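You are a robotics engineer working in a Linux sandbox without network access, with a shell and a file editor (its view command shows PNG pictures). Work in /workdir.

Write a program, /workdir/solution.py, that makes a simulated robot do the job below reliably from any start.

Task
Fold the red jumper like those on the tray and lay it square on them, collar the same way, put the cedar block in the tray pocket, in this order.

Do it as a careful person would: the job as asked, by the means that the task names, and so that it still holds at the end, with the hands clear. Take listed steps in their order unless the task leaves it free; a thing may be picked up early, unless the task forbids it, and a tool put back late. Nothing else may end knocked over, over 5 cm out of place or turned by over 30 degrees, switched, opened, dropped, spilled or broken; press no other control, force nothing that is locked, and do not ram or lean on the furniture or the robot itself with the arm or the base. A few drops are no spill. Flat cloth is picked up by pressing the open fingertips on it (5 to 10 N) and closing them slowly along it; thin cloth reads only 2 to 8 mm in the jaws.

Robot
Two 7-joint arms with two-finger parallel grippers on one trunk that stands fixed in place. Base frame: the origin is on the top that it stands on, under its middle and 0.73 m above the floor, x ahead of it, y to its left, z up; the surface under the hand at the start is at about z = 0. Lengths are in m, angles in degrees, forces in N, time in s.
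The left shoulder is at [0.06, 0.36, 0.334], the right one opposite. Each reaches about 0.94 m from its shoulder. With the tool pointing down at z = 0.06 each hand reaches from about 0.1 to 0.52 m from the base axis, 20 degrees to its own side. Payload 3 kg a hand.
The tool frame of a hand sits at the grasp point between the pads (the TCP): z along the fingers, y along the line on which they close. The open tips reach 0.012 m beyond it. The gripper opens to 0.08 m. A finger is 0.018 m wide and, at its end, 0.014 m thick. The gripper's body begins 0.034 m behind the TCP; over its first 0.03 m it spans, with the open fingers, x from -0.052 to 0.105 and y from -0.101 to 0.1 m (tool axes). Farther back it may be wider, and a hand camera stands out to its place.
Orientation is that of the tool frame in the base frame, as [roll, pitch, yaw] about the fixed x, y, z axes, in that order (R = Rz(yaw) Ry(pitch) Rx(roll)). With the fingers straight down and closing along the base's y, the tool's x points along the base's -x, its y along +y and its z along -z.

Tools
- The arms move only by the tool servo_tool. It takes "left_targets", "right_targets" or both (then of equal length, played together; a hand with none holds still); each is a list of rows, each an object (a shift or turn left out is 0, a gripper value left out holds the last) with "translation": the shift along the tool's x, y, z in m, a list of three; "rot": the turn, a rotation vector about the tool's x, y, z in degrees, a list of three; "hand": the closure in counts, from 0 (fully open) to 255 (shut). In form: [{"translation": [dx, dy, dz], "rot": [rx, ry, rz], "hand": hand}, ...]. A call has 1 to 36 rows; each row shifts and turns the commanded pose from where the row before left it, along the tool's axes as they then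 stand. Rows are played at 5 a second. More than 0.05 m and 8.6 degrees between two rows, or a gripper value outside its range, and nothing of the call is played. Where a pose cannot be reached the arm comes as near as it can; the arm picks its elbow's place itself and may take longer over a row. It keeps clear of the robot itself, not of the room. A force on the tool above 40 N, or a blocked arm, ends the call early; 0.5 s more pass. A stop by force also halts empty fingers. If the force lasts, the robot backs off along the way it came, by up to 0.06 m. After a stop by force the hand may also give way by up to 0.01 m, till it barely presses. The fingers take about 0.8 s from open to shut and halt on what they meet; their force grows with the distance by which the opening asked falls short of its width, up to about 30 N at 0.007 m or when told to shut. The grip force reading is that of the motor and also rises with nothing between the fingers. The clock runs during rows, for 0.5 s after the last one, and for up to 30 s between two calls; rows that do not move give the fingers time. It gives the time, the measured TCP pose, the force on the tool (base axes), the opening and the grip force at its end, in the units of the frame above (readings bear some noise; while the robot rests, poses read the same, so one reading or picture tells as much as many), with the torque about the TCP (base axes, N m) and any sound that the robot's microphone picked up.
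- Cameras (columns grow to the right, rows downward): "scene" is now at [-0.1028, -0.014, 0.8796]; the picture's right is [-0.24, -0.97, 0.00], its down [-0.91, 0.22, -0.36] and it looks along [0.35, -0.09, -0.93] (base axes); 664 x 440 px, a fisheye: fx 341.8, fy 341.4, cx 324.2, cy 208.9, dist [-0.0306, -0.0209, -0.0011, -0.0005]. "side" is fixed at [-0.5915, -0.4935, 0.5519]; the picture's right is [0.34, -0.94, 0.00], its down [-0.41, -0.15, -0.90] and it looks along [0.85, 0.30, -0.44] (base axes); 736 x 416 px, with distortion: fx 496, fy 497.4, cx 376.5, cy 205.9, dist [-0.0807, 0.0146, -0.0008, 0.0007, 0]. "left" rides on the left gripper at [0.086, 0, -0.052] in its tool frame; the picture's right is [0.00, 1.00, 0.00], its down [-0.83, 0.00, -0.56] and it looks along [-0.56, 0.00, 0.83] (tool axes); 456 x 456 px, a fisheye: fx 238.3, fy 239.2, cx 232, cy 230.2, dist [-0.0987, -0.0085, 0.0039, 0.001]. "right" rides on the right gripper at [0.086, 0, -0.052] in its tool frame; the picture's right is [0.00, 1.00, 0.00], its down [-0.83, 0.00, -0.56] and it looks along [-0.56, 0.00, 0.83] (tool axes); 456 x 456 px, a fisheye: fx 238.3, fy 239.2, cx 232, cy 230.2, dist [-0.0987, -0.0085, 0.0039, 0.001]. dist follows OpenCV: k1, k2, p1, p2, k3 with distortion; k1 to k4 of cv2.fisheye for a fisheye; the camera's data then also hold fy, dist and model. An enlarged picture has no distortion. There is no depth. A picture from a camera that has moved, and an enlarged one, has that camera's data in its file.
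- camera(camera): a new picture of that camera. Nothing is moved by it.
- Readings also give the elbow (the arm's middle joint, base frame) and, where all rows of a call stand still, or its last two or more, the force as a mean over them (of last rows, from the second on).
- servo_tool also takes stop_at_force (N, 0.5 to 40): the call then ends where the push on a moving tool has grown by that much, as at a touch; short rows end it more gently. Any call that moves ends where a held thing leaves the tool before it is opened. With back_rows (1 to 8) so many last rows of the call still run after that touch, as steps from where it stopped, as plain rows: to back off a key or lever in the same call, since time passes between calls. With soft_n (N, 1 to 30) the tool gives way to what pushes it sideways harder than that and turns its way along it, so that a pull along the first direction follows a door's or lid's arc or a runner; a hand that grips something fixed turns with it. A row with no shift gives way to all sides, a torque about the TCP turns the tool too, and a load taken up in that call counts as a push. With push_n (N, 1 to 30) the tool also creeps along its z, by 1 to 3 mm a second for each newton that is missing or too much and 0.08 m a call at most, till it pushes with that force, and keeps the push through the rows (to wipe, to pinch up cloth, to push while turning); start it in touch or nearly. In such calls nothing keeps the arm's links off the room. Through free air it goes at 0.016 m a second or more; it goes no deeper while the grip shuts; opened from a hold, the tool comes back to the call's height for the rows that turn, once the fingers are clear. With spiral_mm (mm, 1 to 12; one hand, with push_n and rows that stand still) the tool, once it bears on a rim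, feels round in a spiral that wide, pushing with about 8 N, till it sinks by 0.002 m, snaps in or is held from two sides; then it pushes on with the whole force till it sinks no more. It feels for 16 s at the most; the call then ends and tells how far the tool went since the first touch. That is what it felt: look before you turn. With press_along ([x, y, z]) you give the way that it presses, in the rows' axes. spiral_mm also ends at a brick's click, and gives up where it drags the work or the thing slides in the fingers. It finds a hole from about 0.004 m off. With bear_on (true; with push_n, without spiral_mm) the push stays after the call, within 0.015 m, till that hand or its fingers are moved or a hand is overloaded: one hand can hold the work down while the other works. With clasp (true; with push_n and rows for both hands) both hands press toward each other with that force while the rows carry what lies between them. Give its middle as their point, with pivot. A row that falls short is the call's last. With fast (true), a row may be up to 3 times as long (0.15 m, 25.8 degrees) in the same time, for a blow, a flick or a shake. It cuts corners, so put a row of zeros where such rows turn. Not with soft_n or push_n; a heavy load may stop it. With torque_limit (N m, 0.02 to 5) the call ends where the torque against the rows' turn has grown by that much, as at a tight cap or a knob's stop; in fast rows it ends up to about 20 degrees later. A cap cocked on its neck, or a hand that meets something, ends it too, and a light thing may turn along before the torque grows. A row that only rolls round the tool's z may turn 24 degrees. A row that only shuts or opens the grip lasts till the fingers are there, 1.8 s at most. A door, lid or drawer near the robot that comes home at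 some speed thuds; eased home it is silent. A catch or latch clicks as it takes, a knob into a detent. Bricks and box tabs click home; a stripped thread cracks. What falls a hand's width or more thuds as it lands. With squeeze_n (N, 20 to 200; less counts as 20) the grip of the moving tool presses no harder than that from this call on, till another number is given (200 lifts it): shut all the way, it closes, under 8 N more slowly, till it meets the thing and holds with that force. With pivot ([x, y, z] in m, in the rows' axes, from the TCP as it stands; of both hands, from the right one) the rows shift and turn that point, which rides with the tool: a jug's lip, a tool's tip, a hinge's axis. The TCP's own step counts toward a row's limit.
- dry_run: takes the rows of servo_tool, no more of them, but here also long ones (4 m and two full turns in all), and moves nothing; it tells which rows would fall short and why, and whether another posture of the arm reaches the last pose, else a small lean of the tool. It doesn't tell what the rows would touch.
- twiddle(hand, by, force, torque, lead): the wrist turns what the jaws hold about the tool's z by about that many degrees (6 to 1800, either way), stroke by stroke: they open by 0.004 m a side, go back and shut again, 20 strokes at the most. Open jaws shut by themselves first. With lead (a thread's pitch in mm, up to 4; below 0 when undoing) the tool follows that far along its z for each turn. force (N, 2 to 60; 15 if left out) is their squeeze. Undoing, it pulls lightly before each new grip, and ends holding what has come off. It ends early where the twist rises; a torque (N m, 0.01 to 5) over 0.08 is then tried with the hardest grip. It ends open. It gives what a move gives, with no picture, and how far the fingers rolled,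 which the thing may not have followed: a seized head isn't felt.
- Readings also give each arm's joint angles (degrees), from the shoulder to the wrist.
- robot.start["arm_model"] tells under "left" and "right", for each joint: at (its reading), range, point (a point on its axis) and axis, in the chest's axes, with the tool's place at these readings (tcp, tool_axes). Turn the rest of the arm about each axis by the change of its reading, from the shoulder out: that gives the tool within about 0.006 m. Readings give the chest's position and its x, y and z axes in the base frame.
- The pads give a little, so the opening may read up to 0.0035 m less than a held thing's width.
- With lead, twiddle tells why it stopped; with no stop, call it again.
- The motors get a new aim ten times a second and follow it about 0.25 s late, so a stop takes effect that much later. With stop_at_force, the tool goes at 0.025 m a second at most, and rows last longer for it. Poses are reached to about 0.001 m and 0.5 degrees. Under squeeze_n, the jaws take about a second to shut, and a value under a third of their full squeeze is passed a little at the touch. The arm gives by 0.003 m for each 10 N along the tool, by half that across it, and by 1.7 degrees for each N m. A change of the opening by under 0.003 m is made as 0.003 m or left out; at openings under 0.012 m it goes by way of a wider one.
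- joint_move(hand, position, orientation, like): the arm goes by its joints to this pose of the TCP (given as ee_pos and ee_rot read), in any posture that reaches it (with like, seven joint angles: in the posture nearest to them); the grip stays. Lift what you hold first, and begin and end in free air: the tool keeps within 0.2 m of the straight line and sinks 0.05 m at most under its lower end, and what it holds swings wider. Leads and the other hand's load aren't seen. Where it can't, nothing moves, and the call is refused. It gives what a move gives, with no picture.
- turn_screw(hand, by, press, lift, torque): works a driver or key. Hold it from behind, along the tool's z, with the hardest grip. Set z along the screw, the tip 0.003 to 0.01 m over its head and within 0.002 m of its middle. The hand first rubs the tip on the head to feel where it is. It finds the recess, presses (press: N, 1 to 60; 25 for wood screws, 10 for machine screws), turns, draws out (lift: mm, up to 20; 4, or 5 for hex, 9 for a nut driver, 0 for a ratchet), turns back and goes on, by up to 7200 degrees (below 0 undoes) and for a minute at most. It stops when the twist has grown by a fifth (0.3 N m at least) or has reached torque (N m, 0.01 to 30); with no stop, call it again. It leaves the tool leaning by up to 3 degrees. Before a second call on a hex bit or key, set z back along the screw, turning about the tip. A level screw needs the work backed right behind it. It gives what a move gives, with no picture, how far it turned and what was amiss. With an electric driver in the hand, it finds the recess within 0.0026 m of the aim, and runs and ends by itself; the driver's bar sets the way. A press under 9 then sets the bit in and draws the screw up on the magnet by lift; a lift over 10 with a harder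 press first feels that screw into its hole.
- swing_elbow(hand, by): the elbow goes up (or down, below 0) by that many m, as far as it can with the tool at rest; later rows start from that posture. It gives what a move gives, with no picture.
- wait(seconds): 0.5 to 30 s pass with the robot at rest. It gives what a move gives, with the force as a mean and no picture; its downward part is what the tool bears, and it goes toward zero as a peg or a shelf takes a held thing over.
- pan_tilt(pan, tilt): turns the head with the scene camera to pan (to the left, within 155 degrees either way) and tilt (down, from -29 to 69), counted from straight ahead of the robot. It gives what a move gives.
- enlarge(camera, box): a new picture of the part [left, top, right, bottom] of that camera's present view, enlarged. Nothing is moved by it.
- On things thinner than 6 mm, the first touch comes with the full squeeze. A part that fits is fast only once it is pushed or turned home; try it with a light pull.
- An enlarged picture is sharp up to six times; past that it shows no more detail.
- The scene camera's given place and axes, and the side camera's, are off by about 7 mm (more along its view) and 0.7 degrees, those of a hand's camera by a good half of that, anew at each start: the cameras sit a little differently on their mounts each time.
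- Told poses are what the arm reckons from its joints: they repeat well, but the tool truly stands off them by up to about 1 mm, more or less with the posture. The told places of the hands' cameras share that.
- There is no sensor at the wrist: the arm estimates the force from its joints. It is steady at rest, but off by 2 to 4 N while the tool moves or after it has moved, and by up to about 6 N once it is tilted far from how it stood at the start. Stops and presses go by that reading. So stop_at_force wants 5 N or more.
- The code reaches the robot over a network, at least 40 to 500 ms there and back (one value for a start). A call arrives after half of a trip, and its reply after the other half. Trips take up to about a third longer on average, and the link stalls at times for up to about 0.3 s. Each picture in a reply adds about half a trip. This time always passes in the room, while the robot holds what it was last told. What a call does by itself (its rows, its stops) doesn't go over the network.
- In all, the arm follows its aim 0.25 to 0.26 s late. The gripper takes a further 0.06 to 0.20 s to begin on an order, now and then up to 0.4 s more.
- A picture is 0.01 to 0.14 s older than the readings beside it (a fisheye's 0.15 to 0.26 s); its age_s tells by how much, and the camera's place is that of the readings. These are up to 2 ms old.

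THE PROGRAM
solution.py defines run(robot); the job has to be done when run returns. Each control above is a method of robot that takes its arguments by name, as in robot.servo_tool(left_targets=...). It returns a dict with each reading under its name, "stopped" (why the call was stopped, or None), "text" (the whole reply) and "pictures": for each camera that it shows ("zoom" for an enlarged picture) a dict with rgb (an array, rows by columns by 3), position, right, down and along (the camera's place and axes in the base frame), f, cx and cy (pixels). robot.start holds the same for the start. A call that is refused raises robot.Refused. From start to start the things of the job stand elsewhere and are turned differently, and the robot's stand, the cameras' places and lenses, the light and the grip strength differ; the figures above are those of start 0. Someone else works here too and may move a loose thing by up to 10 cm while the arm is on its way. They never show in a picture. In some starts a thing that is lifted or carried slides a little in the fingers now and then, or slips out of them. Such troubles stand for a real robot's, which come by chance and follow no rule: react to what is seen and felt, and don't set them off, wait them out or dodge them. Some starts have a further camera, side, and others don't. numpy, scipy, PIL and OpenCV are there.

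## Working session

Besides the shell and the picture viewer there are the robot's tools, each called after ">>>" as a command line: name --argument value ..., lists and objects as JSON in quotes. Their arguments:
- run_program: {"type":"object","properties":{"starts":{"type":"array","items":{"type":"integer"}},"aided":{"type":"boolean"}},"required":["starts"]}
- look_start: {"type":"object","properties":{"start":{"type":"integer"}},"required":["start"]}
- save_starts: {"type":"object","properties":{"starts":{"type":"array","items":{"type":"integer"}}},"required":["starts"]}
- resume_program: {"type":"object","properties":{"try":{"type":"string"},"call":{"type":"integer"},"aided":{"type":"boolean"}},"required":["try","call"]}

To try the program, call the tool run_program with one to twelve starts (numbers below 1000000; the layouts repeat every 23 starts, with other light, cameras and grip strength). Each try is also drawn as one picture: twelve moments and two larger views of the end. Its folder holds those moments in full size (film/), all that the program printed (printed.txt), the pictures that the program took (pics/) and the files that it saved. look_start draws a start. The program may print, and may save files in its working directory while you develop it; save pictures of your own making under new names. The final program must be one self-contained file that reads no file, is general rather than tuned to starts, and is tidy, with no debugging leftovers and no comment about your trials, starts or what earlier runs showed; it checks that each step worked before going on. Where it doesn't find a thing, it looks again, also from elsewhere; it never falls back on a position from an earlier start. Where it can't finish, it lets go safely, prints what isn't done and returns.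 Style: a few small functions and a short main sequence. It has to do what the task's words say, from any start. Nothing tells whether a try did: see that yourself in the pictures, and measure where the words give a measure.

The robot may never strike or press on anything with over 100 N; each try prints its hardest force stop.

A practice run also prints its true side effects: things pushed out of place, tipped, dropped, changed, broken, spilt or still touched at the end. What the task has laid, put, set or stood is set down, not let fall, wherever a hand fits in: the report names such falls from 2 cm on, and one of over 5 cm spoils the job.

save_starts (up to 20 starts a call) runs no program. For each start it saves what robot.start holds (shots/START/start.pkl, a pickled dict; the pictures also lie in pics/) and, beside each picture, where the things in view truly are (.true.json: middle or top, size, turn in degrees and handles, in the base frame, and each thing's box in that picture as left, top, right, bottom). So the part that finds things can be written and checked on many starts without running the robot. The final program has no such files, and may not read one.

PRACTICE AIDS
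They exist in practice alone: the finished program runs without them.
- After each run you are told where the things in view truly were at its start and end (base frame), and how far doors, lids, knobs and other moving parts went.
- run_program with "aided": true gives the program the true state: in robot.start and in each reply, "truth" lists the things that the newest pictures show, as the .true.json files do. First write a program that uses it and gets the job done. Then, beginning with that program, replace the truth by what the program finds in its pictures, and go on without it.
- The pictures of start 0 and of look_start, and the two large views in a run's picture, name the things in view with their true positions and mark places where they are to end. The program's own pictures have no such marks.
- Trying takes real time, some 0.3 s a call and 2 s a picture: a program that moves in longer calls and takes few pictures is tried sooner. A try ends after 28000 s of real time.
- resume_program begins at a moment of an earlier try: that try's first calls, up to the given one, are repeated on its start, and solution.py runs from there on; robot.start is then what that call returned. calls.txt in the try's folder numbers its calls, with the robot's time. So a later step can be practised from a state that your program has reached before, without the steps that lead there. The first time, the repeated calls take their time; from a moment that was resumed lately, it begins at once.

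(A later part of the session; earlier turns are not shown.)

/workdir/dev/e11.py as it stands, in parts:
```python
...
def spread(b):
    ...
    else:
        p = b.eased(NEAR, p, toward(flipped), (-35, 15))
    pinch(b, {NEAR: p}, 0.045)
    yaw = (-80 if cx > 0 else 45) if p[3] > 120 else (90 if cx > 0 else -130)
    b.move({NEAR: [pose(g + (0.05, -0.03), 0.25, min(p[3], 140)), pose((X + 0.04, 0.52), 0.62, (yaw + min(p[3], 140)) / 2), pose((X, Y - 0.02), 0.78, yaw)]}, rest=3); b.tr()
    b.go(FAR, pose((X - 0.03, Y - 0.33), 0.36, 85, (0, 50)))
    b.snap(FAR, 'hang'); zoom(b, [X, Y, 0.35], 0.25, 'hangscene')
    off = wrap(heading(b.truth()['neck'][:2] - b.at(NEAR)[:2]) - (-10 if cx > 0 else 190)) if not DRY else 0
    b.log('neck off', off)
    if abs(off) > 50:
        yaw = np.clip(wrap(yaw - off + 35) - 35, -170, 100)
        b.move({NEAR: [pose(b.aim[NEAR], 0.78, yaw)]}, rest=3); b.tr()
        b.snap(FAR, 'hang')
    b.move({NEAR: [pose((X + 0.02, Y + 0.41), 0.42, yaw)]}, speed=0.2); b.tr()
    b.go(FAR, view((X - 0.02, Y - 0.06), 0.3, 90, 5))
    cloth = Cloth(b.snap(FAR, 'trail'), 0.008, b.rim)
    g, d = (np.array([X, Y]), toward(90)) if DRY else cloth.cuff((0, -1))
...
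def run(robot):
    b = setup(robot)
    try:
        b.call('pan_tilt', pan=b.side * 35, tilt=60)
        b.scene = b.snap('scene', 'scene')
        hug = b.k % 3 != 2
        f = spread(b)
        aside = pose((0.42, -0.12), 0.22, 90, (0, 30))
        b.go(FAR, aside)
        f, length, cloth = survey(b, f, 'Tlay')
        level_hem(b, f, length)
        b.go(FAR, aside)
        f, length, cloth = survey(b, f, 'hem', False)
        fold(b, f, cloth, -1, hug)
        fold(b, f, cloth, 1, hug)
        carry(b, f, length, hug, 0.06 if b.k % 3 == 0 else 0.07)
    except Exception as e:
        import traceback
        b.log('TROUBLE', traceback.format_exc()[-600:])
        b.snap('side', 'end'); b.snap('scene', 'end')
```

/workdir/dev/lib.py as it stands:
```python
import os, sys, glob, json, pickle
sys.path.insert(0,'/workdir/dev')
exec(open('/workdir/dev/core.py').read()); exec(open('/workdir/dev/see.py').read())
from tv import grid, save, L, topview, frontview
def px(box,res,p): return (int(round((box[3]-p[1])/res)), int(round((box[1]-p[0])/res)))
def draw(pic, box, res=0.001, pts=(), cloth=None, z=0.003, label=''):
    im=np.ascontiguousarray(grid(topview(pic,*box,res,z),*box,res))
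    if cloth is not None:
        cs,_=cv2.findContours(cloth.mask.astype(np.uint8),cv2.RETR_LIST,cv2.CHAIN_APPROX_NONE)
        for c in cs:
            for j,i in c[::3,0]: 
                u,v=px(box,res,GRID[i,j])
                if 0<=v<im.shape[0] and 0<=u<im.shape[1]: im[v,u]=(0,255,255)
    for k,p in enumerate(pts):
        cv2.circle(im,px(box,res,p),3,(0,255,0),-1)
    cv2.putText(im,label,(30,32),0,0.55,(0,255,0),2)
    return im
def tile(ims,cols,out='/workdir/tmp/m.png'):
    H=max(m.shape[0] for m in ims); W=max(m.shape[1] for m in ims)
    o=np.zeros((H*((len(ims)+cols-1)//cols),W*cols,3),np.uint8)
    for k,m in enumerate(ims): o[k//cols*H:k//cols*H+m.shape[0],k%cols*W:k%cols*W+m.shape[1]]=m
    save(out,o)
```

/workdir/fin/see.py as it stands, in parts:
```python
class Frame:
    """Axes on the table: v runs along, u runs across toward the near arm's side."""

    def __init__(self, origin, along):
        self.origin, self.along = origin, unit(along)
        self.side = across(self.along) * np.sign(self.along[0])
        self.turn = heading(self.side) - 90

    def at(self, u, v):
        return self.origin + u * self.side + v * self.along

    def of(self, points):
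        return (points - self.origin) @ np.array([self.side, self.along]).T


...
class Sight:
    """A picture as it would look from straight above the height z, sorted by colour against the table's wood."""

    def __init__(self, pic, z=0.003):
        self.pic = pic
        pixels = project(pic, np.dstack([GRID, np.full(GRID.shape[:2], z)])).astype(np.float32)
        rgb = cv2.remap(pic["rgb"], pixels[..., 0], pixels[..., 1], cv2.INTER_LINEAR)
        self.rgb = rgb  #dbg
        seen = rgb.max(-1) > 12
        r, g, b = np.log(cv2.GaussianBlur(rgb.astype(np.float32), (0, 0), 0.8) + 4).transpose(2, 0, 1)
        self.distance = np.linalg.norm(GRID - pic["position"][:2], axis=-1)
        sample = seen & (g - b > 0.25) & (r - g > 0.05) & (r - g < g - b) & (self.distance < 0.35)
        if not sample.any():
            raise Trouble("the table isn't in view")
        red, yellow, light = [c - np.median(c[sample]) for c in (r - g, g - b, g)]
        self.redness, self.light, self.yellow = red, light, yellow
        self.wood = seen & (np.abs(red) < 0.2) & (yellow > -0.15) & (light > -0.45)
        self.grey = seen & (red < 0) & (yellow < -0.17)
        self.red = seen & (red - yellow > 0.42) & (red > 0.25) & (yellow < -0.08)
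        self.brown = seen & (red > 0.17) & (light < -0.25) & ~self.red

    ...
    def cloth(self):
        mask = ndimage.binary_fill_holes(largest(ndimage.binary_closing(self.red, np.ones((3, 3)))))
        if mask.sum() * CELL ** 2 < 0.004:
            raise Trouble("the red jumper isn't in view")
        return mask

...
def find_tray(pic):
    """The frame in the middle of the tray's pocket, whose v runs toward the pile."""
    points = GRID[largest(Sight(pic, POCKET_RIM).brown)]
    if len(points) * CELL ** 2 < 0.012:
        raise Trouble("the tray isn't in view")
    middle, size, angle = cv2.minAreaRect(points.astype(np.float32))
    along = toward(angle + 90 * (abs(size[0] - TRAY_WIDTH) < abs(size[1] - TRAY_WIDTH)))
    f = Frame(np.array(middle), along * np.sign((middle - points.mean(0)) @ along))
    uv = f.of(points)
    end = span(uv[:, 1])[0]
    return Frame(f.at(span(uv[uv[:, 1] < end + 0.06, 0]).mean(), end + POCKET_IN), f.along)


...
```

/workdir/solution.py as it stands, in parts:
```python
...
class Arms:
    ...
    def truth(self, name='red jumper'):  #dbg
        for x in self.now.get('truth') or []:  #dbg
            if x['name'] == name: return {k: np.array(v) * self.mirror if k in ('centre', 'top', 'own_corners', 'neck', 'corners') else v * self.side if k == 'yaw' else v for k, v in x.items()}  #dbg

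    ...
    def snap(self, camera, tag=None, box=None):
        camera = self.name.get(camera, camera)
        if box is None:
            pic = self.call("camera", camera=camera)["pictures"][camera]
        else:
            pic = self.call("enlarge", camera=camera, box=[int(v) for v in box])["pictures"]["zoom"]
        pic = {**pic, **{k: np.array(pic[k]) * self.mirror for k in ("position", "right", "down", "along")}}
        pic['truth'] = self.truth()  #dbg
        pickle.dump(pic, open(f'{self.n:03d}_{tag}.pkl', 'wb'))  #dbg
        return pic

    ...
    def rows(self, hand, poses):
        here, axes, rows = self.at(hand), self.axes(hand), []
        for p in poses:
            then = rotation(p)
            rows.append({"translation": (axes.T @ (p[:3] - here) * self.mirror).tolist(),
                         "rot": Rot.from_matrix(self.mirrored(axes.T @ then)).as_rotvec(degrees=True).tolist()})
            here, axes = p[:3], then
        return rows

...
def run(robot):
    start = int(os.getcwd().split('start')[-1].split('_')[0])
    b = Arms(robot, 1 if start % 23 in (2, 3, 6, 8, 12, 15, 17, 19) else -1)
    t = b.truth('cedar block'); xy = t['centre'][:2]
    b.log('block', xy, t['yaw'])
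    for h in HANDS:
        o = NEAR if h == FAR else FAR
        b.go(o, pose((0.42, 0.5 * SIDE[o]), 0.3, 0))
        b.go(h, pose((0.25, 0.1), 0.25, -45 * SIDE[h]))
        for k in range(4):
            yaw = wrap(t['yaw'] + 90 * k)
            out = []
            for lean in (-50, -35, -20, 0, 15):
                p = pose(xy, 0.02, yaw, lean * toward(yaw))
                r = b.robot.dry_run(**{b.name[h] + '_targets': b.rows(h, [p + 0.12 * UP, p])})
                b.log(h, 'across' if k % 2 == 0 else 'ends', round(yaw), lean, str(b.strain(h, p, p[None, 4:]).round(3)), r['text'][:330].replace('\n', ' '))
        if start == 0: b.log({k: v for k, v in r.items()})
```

View /workdir/tmp/m.png

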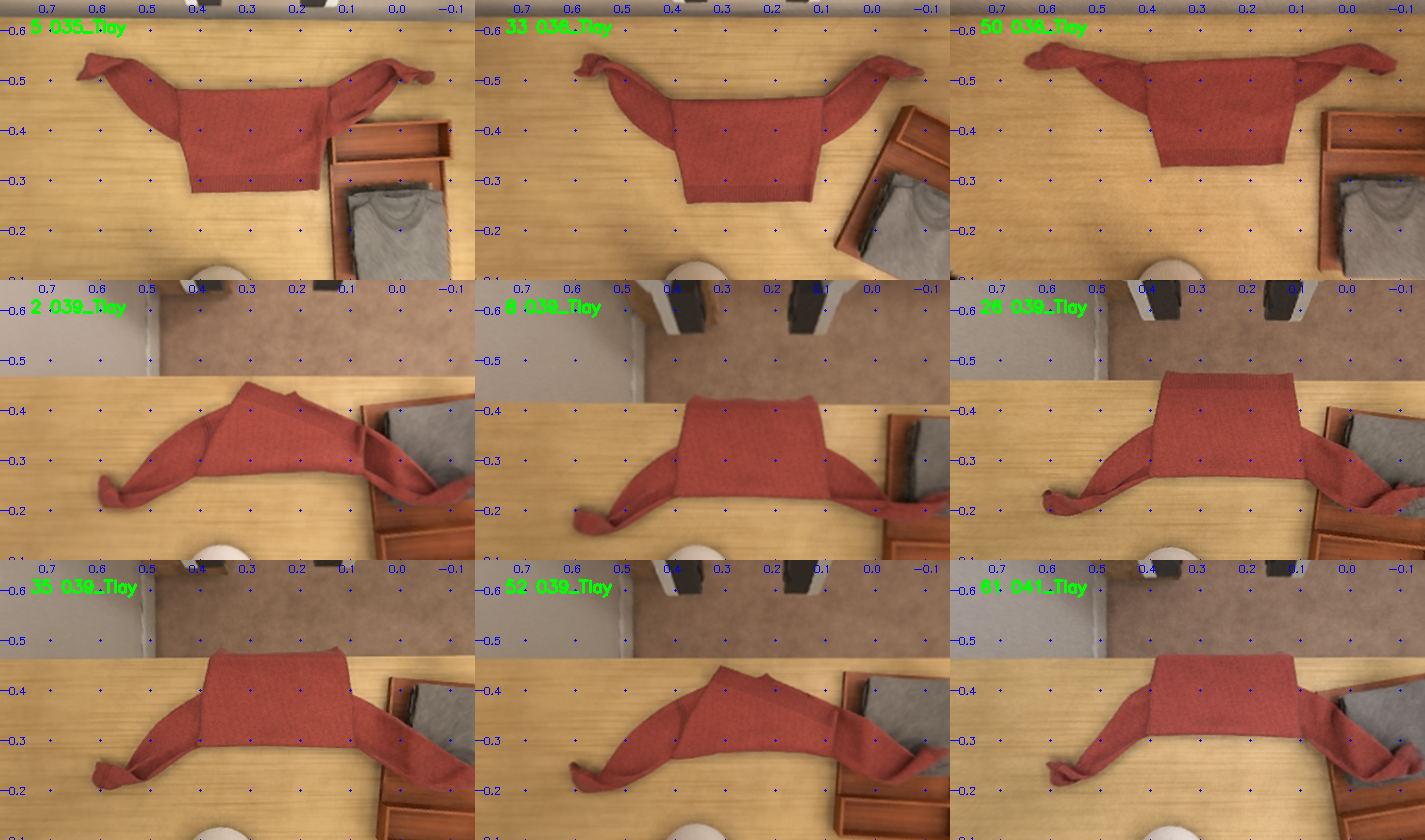

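```bash
cd /workdir; for r in 009 010 011 012 013 014 015 016 017; do echo $r $(ls runs/${r}_*/*.pkl | sed 's/.*\/[0-9]*_//;s/.pkl//' | sort | uniq -c | awk '{printf "%s:%s ", $2,$1}'); done; python3 dev/raw.py 013,014,015,016,017 Tlay 230 7
```

```text
009 end:4 heap:2 tray:2
010 T:2 Tlay:2 block:2 down:2 end:5 flap:1 flapdown:2 flat:4 hang:2 heap:3 rough:2 trail:2 tray:3
011 T:9 Tlay:9 block:5 collar:9 down:1 end:24 flat:9 hang:3 heap:12 rough:9 trail:10 tray:12
012 T:4 Tlay:4 carry:4 down:4 final:4 finalside:4 hang:6 hangscene:6 heap:4 one:4 over:4 peel:8 scene:4 swap:2 trail:4 two:4
013 T:9 Tlay:9 block:4 carry:8 down:6 end:14 final:5 finalside:5 hang:26 hangscene:16 heap:12 one:8 over:8 peel:17 scene:12 swap:4 trail:10 two:8
014 end:12 touch:12
015 Tlay:6 block:6 end:22 hang:10 heap:11 hem:2 scene:11 trail:10
016 Tlay:10 block:6 carry:10 carryscene:10 down:10 end:19 final:1 finalside:1 hang:10 heap:10 hem:6 one:6 over:10 peel:20 scene:10 trail:10 two:10
017 Tlay:9 block:5 carry:4 carryscene:4 down:4 end:20 final:4 finalside:4 hang:18 heap:12 hem:3 one:3 over:4 peel:12 scene:12 trail:11 two:5
34
```

View /workdir/tmp/m.png

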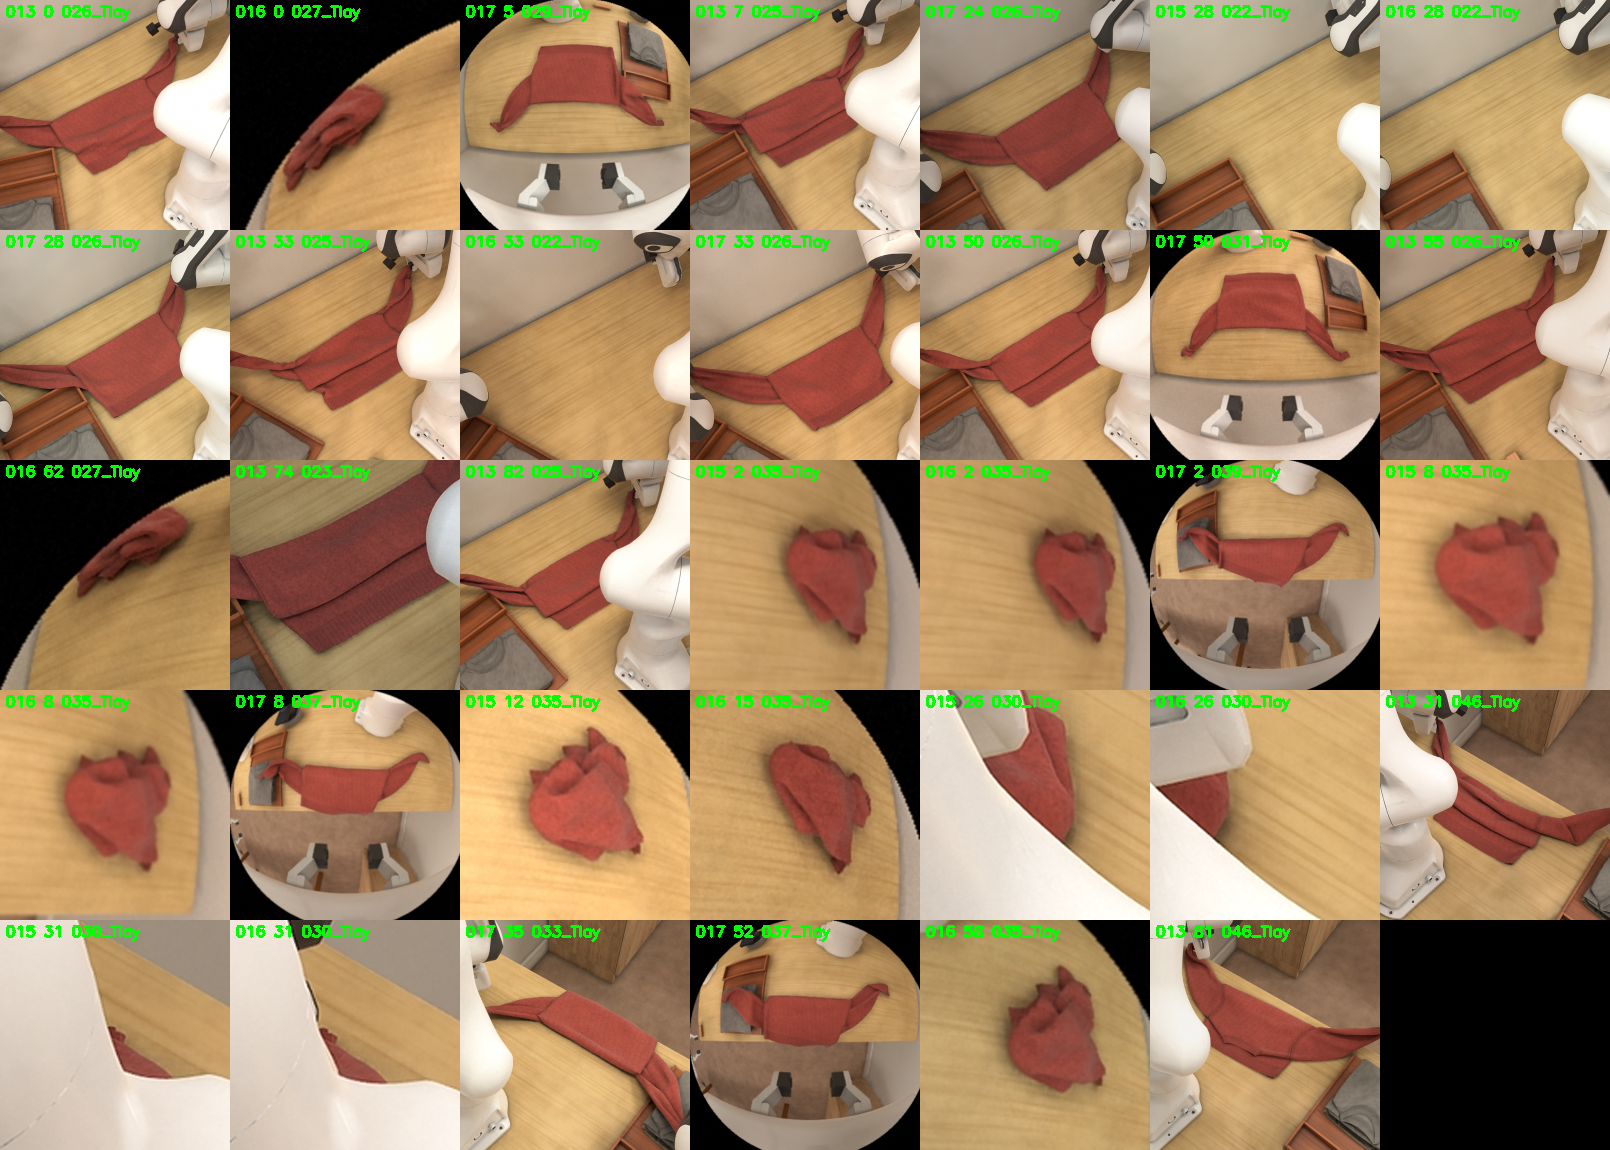

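```bash
cd /workdir; grep -E "^near (across|ends) -96" runs/021_start13/log.txt | cut -c1-330; cat > fin/a_arms.py <<'E'
"""Fold the red jumper, lay it on the pile in the tray, then put the cedar block in the tray's pocket.

The jumper is hung up by one cuff, stretched between both and laid down doubled, front outward. Its hem is brought
level with the collar, the sleeves are folded over it, and the bundle is turned over onto the pile by its collar end.
All places are in the base frame, mirrored so that the jumper and the "near" arm are at positive y.
"""
import time, pickle, os, traceback  #dbg
import cv2
import numpy as np
from scipy import ndimage
from scipy.spatial.transform import Rotation as Rot
np.set_printoptions(suppress=True)  #dbg
START = int(os.getcwd().split('start')[-1].split('_')[0]) if 'start' in os.getcwd() else 0  #dbg
K = START // 23  #dbg
def log(*a):  #dbg
    with open('log.txt', 'a') as f: print(*[np.round(x, 3) if isinstance(x, (float, np.ndarray, np.floating)) else x for x in a], file=f)  #dbg

NEAR, FAR = HANDS = ("near", "far")
SIDE = {NEAR: 1, FAR: -1}
HOME = {NEAR: np.array([0.36, 0.64, 0.24, 0, 0, 0]), FAR: np.array([0.4, -0.28, 0.24, 70, 0, 0])}
UP = np.array([0, 0, 1.0, 0, 0, 0])
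TOOL_DOWN = np.diag([-1.0, 1.0, -1.0])
CAMERA_AT = np.array([0.086, 0.0, -0.052])
PALM = np.array([[x, y, -0.034] for x in (-0.035, 0.035) for y in (-0.105, 0.105)] + [[-0.06, 0, -0.034], [0.11, 0, -0.036]])
WRIST_BACK, WRIST_ASIDE, UPPER_ARM, FOREARM = 0.207, 0.088, 0.3266, 0.3928
FOLDED, STRETCHED, ELBOW_BACK = 0.25, 0.69, 1.88
BASE_CLEAR, WALL_CLEAR = 0.195, 0.075

BLOCK = np.array([0.07, 0.032])
TRAY_WIDTH, TRAY_LENGTH, POCKET_IN, POCKET_FLOOR, POCKET_RIM = 0.23, 0.32, 0.039, 0.006, 0.03
PILE_TOP, PILE_WIDEST = 0.057, 0.042
HANG_HEIGHT, CUFF_TO_CUFF = 0.78, 0.69

CELL = 0.002
GRID = np.mgrid[-0.2:0.8:CELL, -1:1:CELL].transpose(1, 2, 0)


class Trouble(Exception):
    """A step didn't come out as it should."""


def expect(condition, otherwise):
    if not condition:
        raise Trouble(otherwise)


def unit(v):
    return np.asarray(v, float) / (np.linalg.norm(v, axis=-1, keepdims=True) + 1e-12)


def heading(v):
    return np.degrees(np.arctan2(v[1], v[0]))


def toward(angle):
    return np.array([np.cos(np.radians(angle)), np.sin(np.radians(angle))])


def wrap(angle):
    return (angle + 180) % 360 - 180


def counts(width):
    return int(round(255 * (1 - width / 0.08)))


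def pose(xy, z, yaw, lean=(0, 0)):
    """x, y, z, the yaw that the hand's camera faces, and the lean of the fingertips in x and y."""
    return np.array([xy[0], xy[1], z, yaw, lean[0], lean[1]], float)


def rotation(p):
    lean = Rot.from_rotvec([p[5], -p[4], 0], degrees=True)
    return (lean * Rot.from_euler("z", p[3], degrees=True)).as_matrix() @ TOOL_DOWN


def palm(p, leans):
    """The corners of the gripper's body at this pose, for each of the leans."""
    tilts = Rot.from_rotvec(leans @ [[0, -1, 0], [1, 0, 0]], degrees=True).as_matrix()
    return p[:3] + (tilts @ rotation(pose(p, 0, p[3])) @ PALM.T).transpose(0, 2, 1)


def view(xy, height, yaw, lean=20):
    """The pose that puts a hand's camera over this place, with the fingers out of its way."""
    p = pose(xy, height, yaw, -lean * toward(yaw))
    p[:3] -= rotation(p) @ CAMERA_AT
    return p


class Arms:
    """The robot's two arms and their cameras."""

    def __init__(self, robot):
        self.robot, self.now = robot, robot.start
        self.wall, self.ground = 0.6, lambda xy: 0.0
        self.n = 0  #dbg
        self.face(1)

    def face(self, side):
        """Call the left arm (1) or the right arm (-1) the near one."""
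        self.mirror = np.array([1.0, side, 1.0])
        self.name = dict(zip(HANDS[::side], ("left", "right")))
        feet = {h: self.robot.start["arm_model"][self.name[h]]["point"][0] for h in HANDS}
        self.shoulder = {h: (np.array([*feet[h][:2], 0]) + self.now["chest position"]) * self.mirror for h in HANDS}
        self.aim = dict(HOME)
        self.aim = {h: self.measured(h) for h in HANDS}

    def call(self, name, **arguments):
        t = time.time()  #dbg
        self.n += 1  #dbg
        try:
            reply = getattr(self.robot, name)(**arguments)
        except self.robot.Refused as refusal:
            log(f"[{self.n}] {name} REFUSED {refusal}")  #dbg
            raise Trouble(str(refusal))
        if "left_ee_pos" in reply:
            self.now = reply
        extra = [l for l in reply['text'].split('\n') if l.split(':')[0] not in self.robot.start and not any(k in l for k in ('joints allow', 'mean force', 'so far', 'stopped in'))] if name not in ('camera', 'enlarge') else ''  #dbg
        if name not in ('camera', 'enlarge'): log(f"[{self.n}] {name} real {time.time()-t:.0f} sim {reply.get('time')} {str(reply.get('stopped') or '')[:110]} {str(extra or '')[:260]}")  #dbg
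        return reply

    def show(self, h):  #dbg
        r, n = self.now, self.name[h]  #dbg
        log('   ', h, self.at(h), self.aim[h][3:].round(), 'F', r[n+'_force'], 'w', str(r[n+'_gripper_width']), 'q', np.round(r[n+'_joint angles']).astype(int).tolist(), 'elb', np.round(self.mirror * r[n+'_elbow'], 2), 'ELBOWBACK' * (r[n+'_elbow'][0] < -0.07))  #dbg
#dbg
    def truth(self, name='red jumper'):  #dbg
        for x in self.now.get('truth') or []:  #dbg
            if x['name'] == name: return {k: np.array(v) * self.mirror if k in ('centre', 'top', 'own_corners', 'neck', 'corners') else v * self.mirror[1] if k == 'yaw' else v for k, v in x.items()}  #dbg
#dbg
    def tr(self):  #dbg
        t = self.truth()  #dbg
        if t: log('    T', *[np.round(t[k], 3).tolist() for k in ('own_corners', 'neck', 'lies_open', 'top_z')])  #dbg
#dbg
    def shot(self, tag, point=None, half=0.25, camera='scene'):  #dbg
        camera = self.name.get(camera, camera)  #dbg
        if camera not in self.robot.start['pictures']: return  #dbg
        if point is None:  #dbg
            pic = self.call('camera', camera=camera)['pictures'][camera]  #dbg
        else:  #dbg
            pic = self.seen[camera]; u, v = project(pic, point); h = pic['f'] * half / np.linalg.norm(np.array(point) - pic['position']); H, W = pic['rgb'].shape[:2]  #dbg
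            pic = self.call('enlarge', camera=camera, box=[int(x) for x in (max(u - h, 0), max(v - h, 0), min(u + h, W), min(v + h, H))])['pictures']['zoom']  #dbg
        pic = self.keep(pic, tag)  #dbg
        if point is None: self.seen[camera] = pic  #dbg
#dbg
    seen = {}  #dbg
    def keep(self, pic, tag):  #dbg
        pic = {**pic, **{k: np.array(pic[k]) * self.mirror for k in ("position", "right", "down", "along")}}  #dbg
        pic['truth'] = self.truth(); pic['all'] = {x['name']: self.truth(x['name']) for x in self.now.get('truth') or []}  #dbg
        pickle.dump(pic, open(f'{self.n:03d}_{tag}.pkl', 'wb'))  #dbg
        return pic  #dbg
#dbg
    tag = 'pic'  #dbg
    def snap(self, hand):
        pic = self.call("camera", camera=self.name[hand])["pictures"][self.name[hand]]
        self.seen[self.name[hand]] = self.keep(pic, self.tag); self.tr()  #dbg
        return {**pic, **{k: np.array(pic[k]) * self.mirror for k in ("position", "right", "down", "along")}}

    def at(self, hand):
        return self.mirror * self.now[self.name[hand] + "_ee_pos"]

    def mirrored(self, axes):
        return axes * np.outer(self.mirror, self.mirror)

    def axes(self, hand):
        return self.mirrored(Rot.from_euler("xyz", self.now[self.name[hand] + "_ee_rot"], degrees=True).as_matrix())

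    def width(self, hand):
        return self.now[self.name[hand] + "_gripper_width"]

    def has_cloth(self, hand):
        return 0.001 < self.width(hand) < 0.02

    def measured(self, hand):
        axes = self.axes(hand)
        lean = np.degrees(np.arccos(np.clip(-axes[2, 2], -1, 1))) * unit(axes[:2, 2])
        upright = rotation(pose((0, 0), 0, 0, lean)).T @ axes
        yaw = self.aim[hand][3] + wrap(-heading(upright[:, 0]) - self.aim[hand][3])
        return pose(self.at(hand), self.at(hand)[2], yaw, lean)

    def outward(self, hand, xy):
        return unit(np.asarray(xy)[:2] - self.shoulder[hand][:2])

    def inside(self, xy):
        """That place, or the nearest one that is clear of the arms' bases and the wall."""
        return np.array([np.clip(xy[0], BASE_CLEAR, self.wall - WALL_CLEAR), xy[1]])

    def strain(self, hand, p, leans):
        """For each lean, by how much the arm is folded, stretched, tipped back or out toward the wall too far."""
        size = np.radians(np.linalg.norm(leans, axis=1, keepdims=True))
        tips = np.hstack([np.sin(size) * unit(leans), -np.cos(size)])
        back = np.r_[-self.outward(hand, p), 0]
        wrist = p[:3] - WRIST_BACK * tips + WRIST_ASIDE * unit(back - (tips @ back)[:, None] * tips)
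        reach = np.linalg.norm(wrist - self.shoulder[hand], axis=1)
        rise = np.arcsin((wrist[:, 2] - self.shoulder[hand][2]) / reach)
        rise += np.arccos(np.clip((UPPER_ARM ** 2 + reach ** 2 - FOREARM ** 2) / (2 * UPPER_ARM * reach), -1, 1))
        front = palm(p, leans)[..., 0].max(1)
        return np.max([FOLDED - reach, reach - STRETCHED, 0.2 * (rise - ELBOW_BACK), front - self.wall, 0 * reach], axis=0)

    def eased(self, hand, p):
        """The pose, leant toward or away from the shoulder just enough to be in easy reach."""
        more = np.arange(-60, 65, 0.5)
        leans = p[4:] + more[:, None] * self.outward(hand, p)
        return np.r_[p[:4], leans[np.argmin(np.abs(more) + 1e4 * self.strain(hand, p, leans))]]

    def stance(self, hand, xy, z, yaw, flips=(0, 180, -180)):
        """A pose in reach and clear of the tray, with level fingertips that close as nearly across this yaw as can be."""
        for turn in sorted(range(-90, 91, 5), key=abs):
            for flip in flips:
                p = pose(xy, z, yaw + turn + flip)
                if -200 < SIDE[hand] * (p[3] - heading(self.outward(hand, xy))) < 110:
                    leans = np.array(sorted(range(-35, 16), key=abs))[:, None] * toward(p[3])
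                    corners = palm(p, leans)
                    good = (self.strain(hand, p, leans) < 0.002) & (corners[..., 2] > self.ground(corners[..., :2]) + 0.012).all(1)
                    if good.any():
                        return np.r_[p[:4], leans[np.argmax(good)]]
        raise Trouble(f"the {self.name[hand]} hand can't reach {np.round(xy * self.mirror[:2], 2)}")

    def go(self, hand, p):
        """Take an empty hand through free air to a pose, elbow up; near the wall it keeps to straight lines."""
        def inboard(q):
            return self.eased(hand, pose((self.wall - 0.2, q[1]), max(q[2], 0.2), q[3]) if q[0] > self.wall - 0.17 else q)
        if np.allclose(self.aim[hand][:4], p[:4], atol=0.01):
            return
        if self.aim[hand][0] > self.wall - 0.17:
            self.move({hand: [inboard(self.aim[hand])]})
        via = inboard(p)
        swing, reach = heading(self.outward(hand, via)), np.linalg.norm(via[:2] - self.shoulder[hand][:2])
        like = [-SIDE[hand] * swing, 90 * (reach - 0.2 - via[2]), 0, 120, 0, 55, SIDE[hand] * (via[3] - swing)]
        turn = Rot.from_matrix(self.mirrored(rotation(via))).as_euler("xyz", degrees=True)
        try:
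            self.call("joint_move", hand=self.name[hand], position=(via[:3] * self.mirror).tolist(),
                      orientation=turn.tolist(), like=[float(v) for v in like])
        except Trouble:
            return self.move({hand: [p]})
        self.aim[hand] = via
        self.show(hand)  #dbg
        self.check([hand])
        if p[0] > via[0]:
            self.move({hand: [p]})

    def check(self, hands):
        short = max(np.linalg.norm(self.at(h) - self.aim[h][:3]) for h in hands)
        if self.now["stopped"] or short > 0.01:
            self.aim.update({h: self.measured(h) for h in hands})
            log('SHORT', short)  #dbg
            expect(short < 0.04, self.now["stopped"] or "a hand fell short")

    def path(self, ways, speed):
        """Way points of each hand, turned into poses a fifth of a second apart."""
        start, steps = {h: self.measured(h) for h in ways}, {h: [] for h in ways}
        for ends in zip(*[zip([start[h]] + w[:-1], w) for h, w in ways.items()]):
            legs = np.array([[self.eased(h, p) for p in np.linspace(a, b, 25)] for h, (a, b) in zip(ways, ends)])
            legs[:, 0] = [([start[h]] + steps[h])[-1] for h in ways]
            gaps = np.diff(legs, axis=1)
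            cost = np.maximum(np.linalg.norm(gaps[..., :3], axis=2) * 5 / speed, np.linalg.norm(gaps[..., 3:], axis=2) / 7.5)
            clock = np.r_[0, np.cumsum(cost.max(0) + 1e-6)]
            ticks = np.linspace(0, clock[-1], int(np.ceil(clock[-1])) + 1)[1:]
            for h, leg in zip(ways, legs):
                steps[h] += list(np.array([np.interp(ticks, clock, c) for c in leg.T]).T)
        return {h: [*s[:-1], 0.4 * ([start[h]] + s)[-2] + 0.6 * s[-1], s[-1]] for h, s in steps.items()}

    def rows(self, hand, poses):
        here, axes, rows = self.at(hand), self.axes(hand), []
        for p in poses:
            then = rotation(p)
            rows.append({"translation": (axes.T @ (p[:3] - here) * self.mirror).tolist(),
                         "rot": Rot.from_matrix(self.mirrored(axes.T @ then)).as_rotvec(degrees=True).tolist()})
            here, axes = p[:3], then
        return rows

    def reaches(self, hand, way):
        steps = self.path({hand: way}, 0.23)[hand]
        rows = self.rows(hand, steps[::-(len(steps) // 36 + 1)][::-1])
        return "every row is in reach" in self.call("dry_run", **{self.name[hand] + "_targets": rows})["text"]

    def play(self, rows, **options):
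        """Play the rows, and tell whether they ran to their end."""
        for first in range(0, max(map(len, rows.values())), 36):
            self.call("servo_tool", **{self.name[h] + "_targets": r[first:first + 36] for h, r in rows.items()}, **options)
            if self.now["stopped"]:
                break
        for h in rows: self.show(h)  #dbg
        return not self.now["stopped"]

    def move(self, ways, speed=0.23, opening=None, rest=0):
        """Take the hands through their way points together."""
        steps = self.path(ways, speed)
        rows = {h: self.rows(h, s + s[-1:] * rest) for h, s in steps.items()}
        for h in ways:
            self.aim[h] = steps[h][-1]
            if opening is not None:
                rows[h][0]["hand"] = counts(opening)
        self.play(rows)
        self.check(ways)

    def together(self, *pairs, **options):
        self.move({h: [pair[h] for pair in pairs] for h in HANDS}, **options)

    def feel(self, ends, speed=0.025):
        """Move slowly till the hands meet resistance, and tell whether they came all the way."""
        free = self.play({h: self.rows(h, s) for h, s in self.path({h: [p] for h, p in ends.items()}, speed).items()}, stop_at_force=7)
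        self.aim.update({h: self.measured(h) for h in ends})
        return free

    def fingers(self, hands, width):
        self.play({h: [{"hand": counts(width)}] for h in hands})

    def let_go(self, hands, width=0.03):
        self.fingers(hands, width)
        self.move({h: [self.aim[h] + 0.09 * UP] for h in hands})
E
cat > fin/b_see.py <<'E'


class Frame:
    """Axes on the table: v runs along, u runs across toward the near arm's side."""

    def __init__(self, origin, along):
        self.origin, self.along = np.array(origin), unit(along)
        self.side = self.along[::-1] * (-1, 1) * np.sign(self.along[0])
        self.turn = heading(self.side) - 90

    def at(self, u, v):
        return self.origin + u * self.side + v * self.along

    def of(self, points):
        return (points - self.origin) @ np.array([self.side, self.along]).T


def project(pic, points):
    """Where points show in a fisheye picture."""
    x, y, z = [(np.asarray(points) - pic["position"]) @ pic[axis] for axis in ("right", "down", "along")]
    r = np.hypot(x, y) + 1e-12
    angle = np.arctan2(r, z)
    spread = np.where(angle < 1.3, angle * np.polyval(np.r_[pic["dist"][3::-1], 1], angle ** 2), 100) / r if pic.get('model') == 'fisheye' else np.where(angle < 1.3, np.tan(angle), 100) / r  #dbg
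    if False:  #dbg
      \spread = np.where(angle < 1.3, angle * np.polyval(np.r_[pic["dist"][3::-1], 1], angle ** 2), 100) / r
    return np.stack([pic["cx"] + pic["f"] * x * spread, pic["cy"] + pic.get("fy", pic["f"]) * y * spread], -1)


def largest(mask):
    n, labels, stats, _ = cv2.connectedComponentsWithStats(ndimage.binary_opening(mask, np.ones((3, 3))).astype(np.uint8))
    return labels == 1 + np.argmax(stats[1:, 4]) if n > 1 else labels > 0


def span(values):
    expect(len(values) > 10, "too little of it is seen")
    return np.percentile(values, [0.5, 99.5])


class Sight:
    """A picture as it would look from straight above the height z, sorted by colour against the table's wood."""

    def __init__(self, pic, z=0.003):
        pixels = project(pic, np.dstack([GRID, np.full(GRID.shape[:2], z)])).astype(np.float32)
        rgb = cv2.remap(pic["rgb"], pixels[..., 0], pixels[..., 1], cv2.INTER_LINEAR)
        self.rgb = rgb  #dbg
        seen = rgb.max(-1) > 12
        r, g, b = np.log(cv2.GaussianBlur(rgb.astype(np.float32), (0, 0), 0.8) + 4).transpose(2, 0, 1)
        self.distance = np.linalg.norm(GRID - pic["position"][:2], axis=-1)
        sample = seen & (g - b > 0.25) & (r - g > 0.05) & (r - g < g - b) & (self.distance < 0.4)
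        expect(sample.any(), "the table isn't in view")
        red, yellow, light = [c - np.median(c[sample]) for c in (r - g, g - b, g)]
        self.redness, self.light = red, light
        self.wood = seen & (np.abs(red) < 0.2) & (yellow > -0.15) & (light > -0.45)
        self.grey = seen & (red < 0) & (yellow < -0.17)
        self.red = seen & (red - yellow > 0.42) & (red > 0.25) & (yellow < -0.08)
        self.brown = seen & (red > 0.17) & (light < -0.25) & ~self.red


class Cloth:
    """The red jumper's outline at the height z."""

    def __init__(self, pic, z=0.003):
        sight = Sight(pic, z)
        self.pic, self.light = pic, sight.light
        self.mask = ndimage.binary_fill_holes(largest(ndimage.binary_closing(sight.red, np.ones((3, 3)))))
        self.points = GRID[self.mask]
        expect(len(self.points) * CELL ** 2 > 0.003, "the red jumper isn't in view")

    def tip(self):
        """A place on the narrow end that sticks out most from the heap, and the heading from it into the cloth."""
        depth = cv2.distanceTransform(self.mask.astype(np.uint8), cv2.DIST_L2, 5)
        full = cv2.GaussianBlur(self.mask.astype(np.float32), (0, 0), 0.015 / CELL)[self.mask]
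        tip = self.points[np.argmax(np.linalg.norm(self.points - GRID[depth > 0.9 * depth.max()].mean(0), axis=1) - 0.1 * full)]
        inward = unit(self.points[np.linalg.norm(self.points - tip, axis=1) < 0.04].mean(0) - tip)
        return tip + 0.009 * inward, heading(inward)

    def cuff(self, way):
        """The middle of the end that reaches farthest that way, and the heading from it along the sleeve."""
        reach = self.points @ way
        gap = np.linalg.norm(self.points - self.points[reach > reach.max() - 0.002].mean(0), axis=1)
        expect(gap.max() > 0.11, "no sleeve is in view")
        inward = unit(self.points[(gap > 0.06) & (gap < 0.11)].mean(0) - self.points[gap < 0.06].mean(0))
        depth = self.points[gap < 0.08] @ inward
        return self.points[gap < 0.08][depth < depth.min() + 0.03].mean(0), heading(inward)

    def body(self, f):
        """The frame on the middle of the fold, the doubled body's length at either side and its width at the far end."""
        for _ in range(2):
            u, v = f.of(self.points).T
            folds, tops = np.array([span(v[np.abs(u - at) < 0.015]) for at in (-0.06, 0.06)]).T
            sides = span(u[(v > tops.mean() - 0.035) & (np.abs(u) < 0.19)])
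            f = Frame(f.at(sides.mean(), folds.mean()), f.along - f.side * (folds[1] - folds[0]) / 0.12)
        return f, tops - folds, np.ptp(sides)

    def creases(self, f, half, length):
        """How dark the darkest lines are in this part of the cloth."""
        u, v = np.moveaxis(f.of(GRID), -1, 0)
        lines = cv2.GaussianBlur(self.light, (0, 0), 3) - cv2.GaussianBlur(self.light, (0, 0), 0.7)
        return np.percentile(lines[(np.abs(u) < half) & (v > 0.02) & (v < length)], 98)


def find_block(pic):
    """The middle and heading of the block: the patch of its size that is reddest against the wood round it."""
    sight = Sight(pic, 0.011)
    wood = ndimage.binary_erosion(sight.wood) & (sight.distance < 0.42)
    expect(wood.any(), "the table isn't in view")
    part = ndimage.find_objects(wood.astype(int))[0]
    wood, redness = wood[part].astype(np.float32), (sight.redness * wood)[part].astype(np.float32)
    offsets, fits = np.mgrid[-26:27, -26:27].transpose(1, 2, 0) * CELL, []
    for angle in range(-90, 90, 4):
        beyond = (np.abs(offsets @ np.array([toward(angle), toward(angle + 90)]).T) - BLOCK / 2).max(-1)
        within = np.clip(0.5 - beyond / CELL, 0, 1)
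        (inside, share), (rim, rim_share) = [[cv2.filter2D(image, -1, k / k.sum()) for image in (redness, wood)]
                                             for k in (within, (1 - within) * (beyond < 0.01))]
        match = (inside - rim / np.maximum(rim_share, 0.1)) * (share > 0.8) * (rim_share > 0.55)
        fits.append((match.max(), angle, GRID[part][match >= match.max() - 0.002].mean(0)))
    match, angle, middle = max(fits)
    log('block', middle, angle, float(match))  #dbg
    expect(match > 0.04, "the cedar block isn't in view")
    return middle, angle


def find_tray(pic):
    """The frame in the middle of the tray's pocket, whose v runs toward the pile."""
    points = GRID[largest(Sight(pic, POCKET_RIM).brown)]
    expect(len(points) * CELL ** 2 > 0.012, "the tray isn't in view")
    middle, size, angle = cv2.minAreaRect(points.astype(np.float32))
    along = toward(angle + 90 * (abs(size[0] - TRAY_WIDTH) < abs(size[1] - TRAY_WIDTH)))
    f = Frame(middle, along * np.sign((middle - points.mean(0)) @ along))
    u, v = f.of(points).T
    sides = span(u[v < span(v)[0] + 0.06])
    expect(abs(np.ptp(sides) - TRAY_WIDTH) < 0.025, "the tray's pocket isn't in full view")
    return Frame(f.at(sides.mean(), span(v)[0] + POCKET_IN), f.along)


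class Table:
    """The table's far edge, the tray and the pile on it."""

    def __init__(self, pic):
        self.tray, sight = find_tray(pic), Sight(pic, PILE_WIDEST)
        self.edge = span(GRID[largest(Sight(pic).wood).sum(1) > 0.1 / CELL, 0, 0])[1]
        top = largest(sight.grey & (np.abs(self.tray.of(GRID) - (0, 0.17)) < (0.11, 0.125)).all(-1))
        uv = self.tray.of(GRID[top])
        spans = np.array([span(c) for c in uv.T])
        self.spot, self.size = spans.mean(1), np.ptp(spans, axis=1) + 0.008
        expect(self.size.min() > 0.14, "the pile isn't in view")
        self.neckline = min((-1, 1), key=lambda end: sight.light[top][(np.abs(uv - self.spot - (0, 0.045 * end)) < 0.03).all(1)].mean())
        side = np.array([self.tray.at(TRAY_WIDTH / 2, v - POCKET_IN) for v in np.linspace(0, TRAY_LENGTH, 9)])
        self.rim = side[side[:, 0] >= min(0.22, side[:, 0].max()), 1].max()
        self.ahead = np.sign(self.pile().along[0])

    def pile(self):
        """The frame in the middle of the pile, whose v runs toward the collar."""
        return Frame(self.tray.at(*self.spot), self.tray.along * self.neckline)

    def on_pile(self, xy, margin=0.0):
        return (np.abs(self.pile().of(xy)) < self.size / 2 + margin).all(-1)

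    def ground(self, xy):
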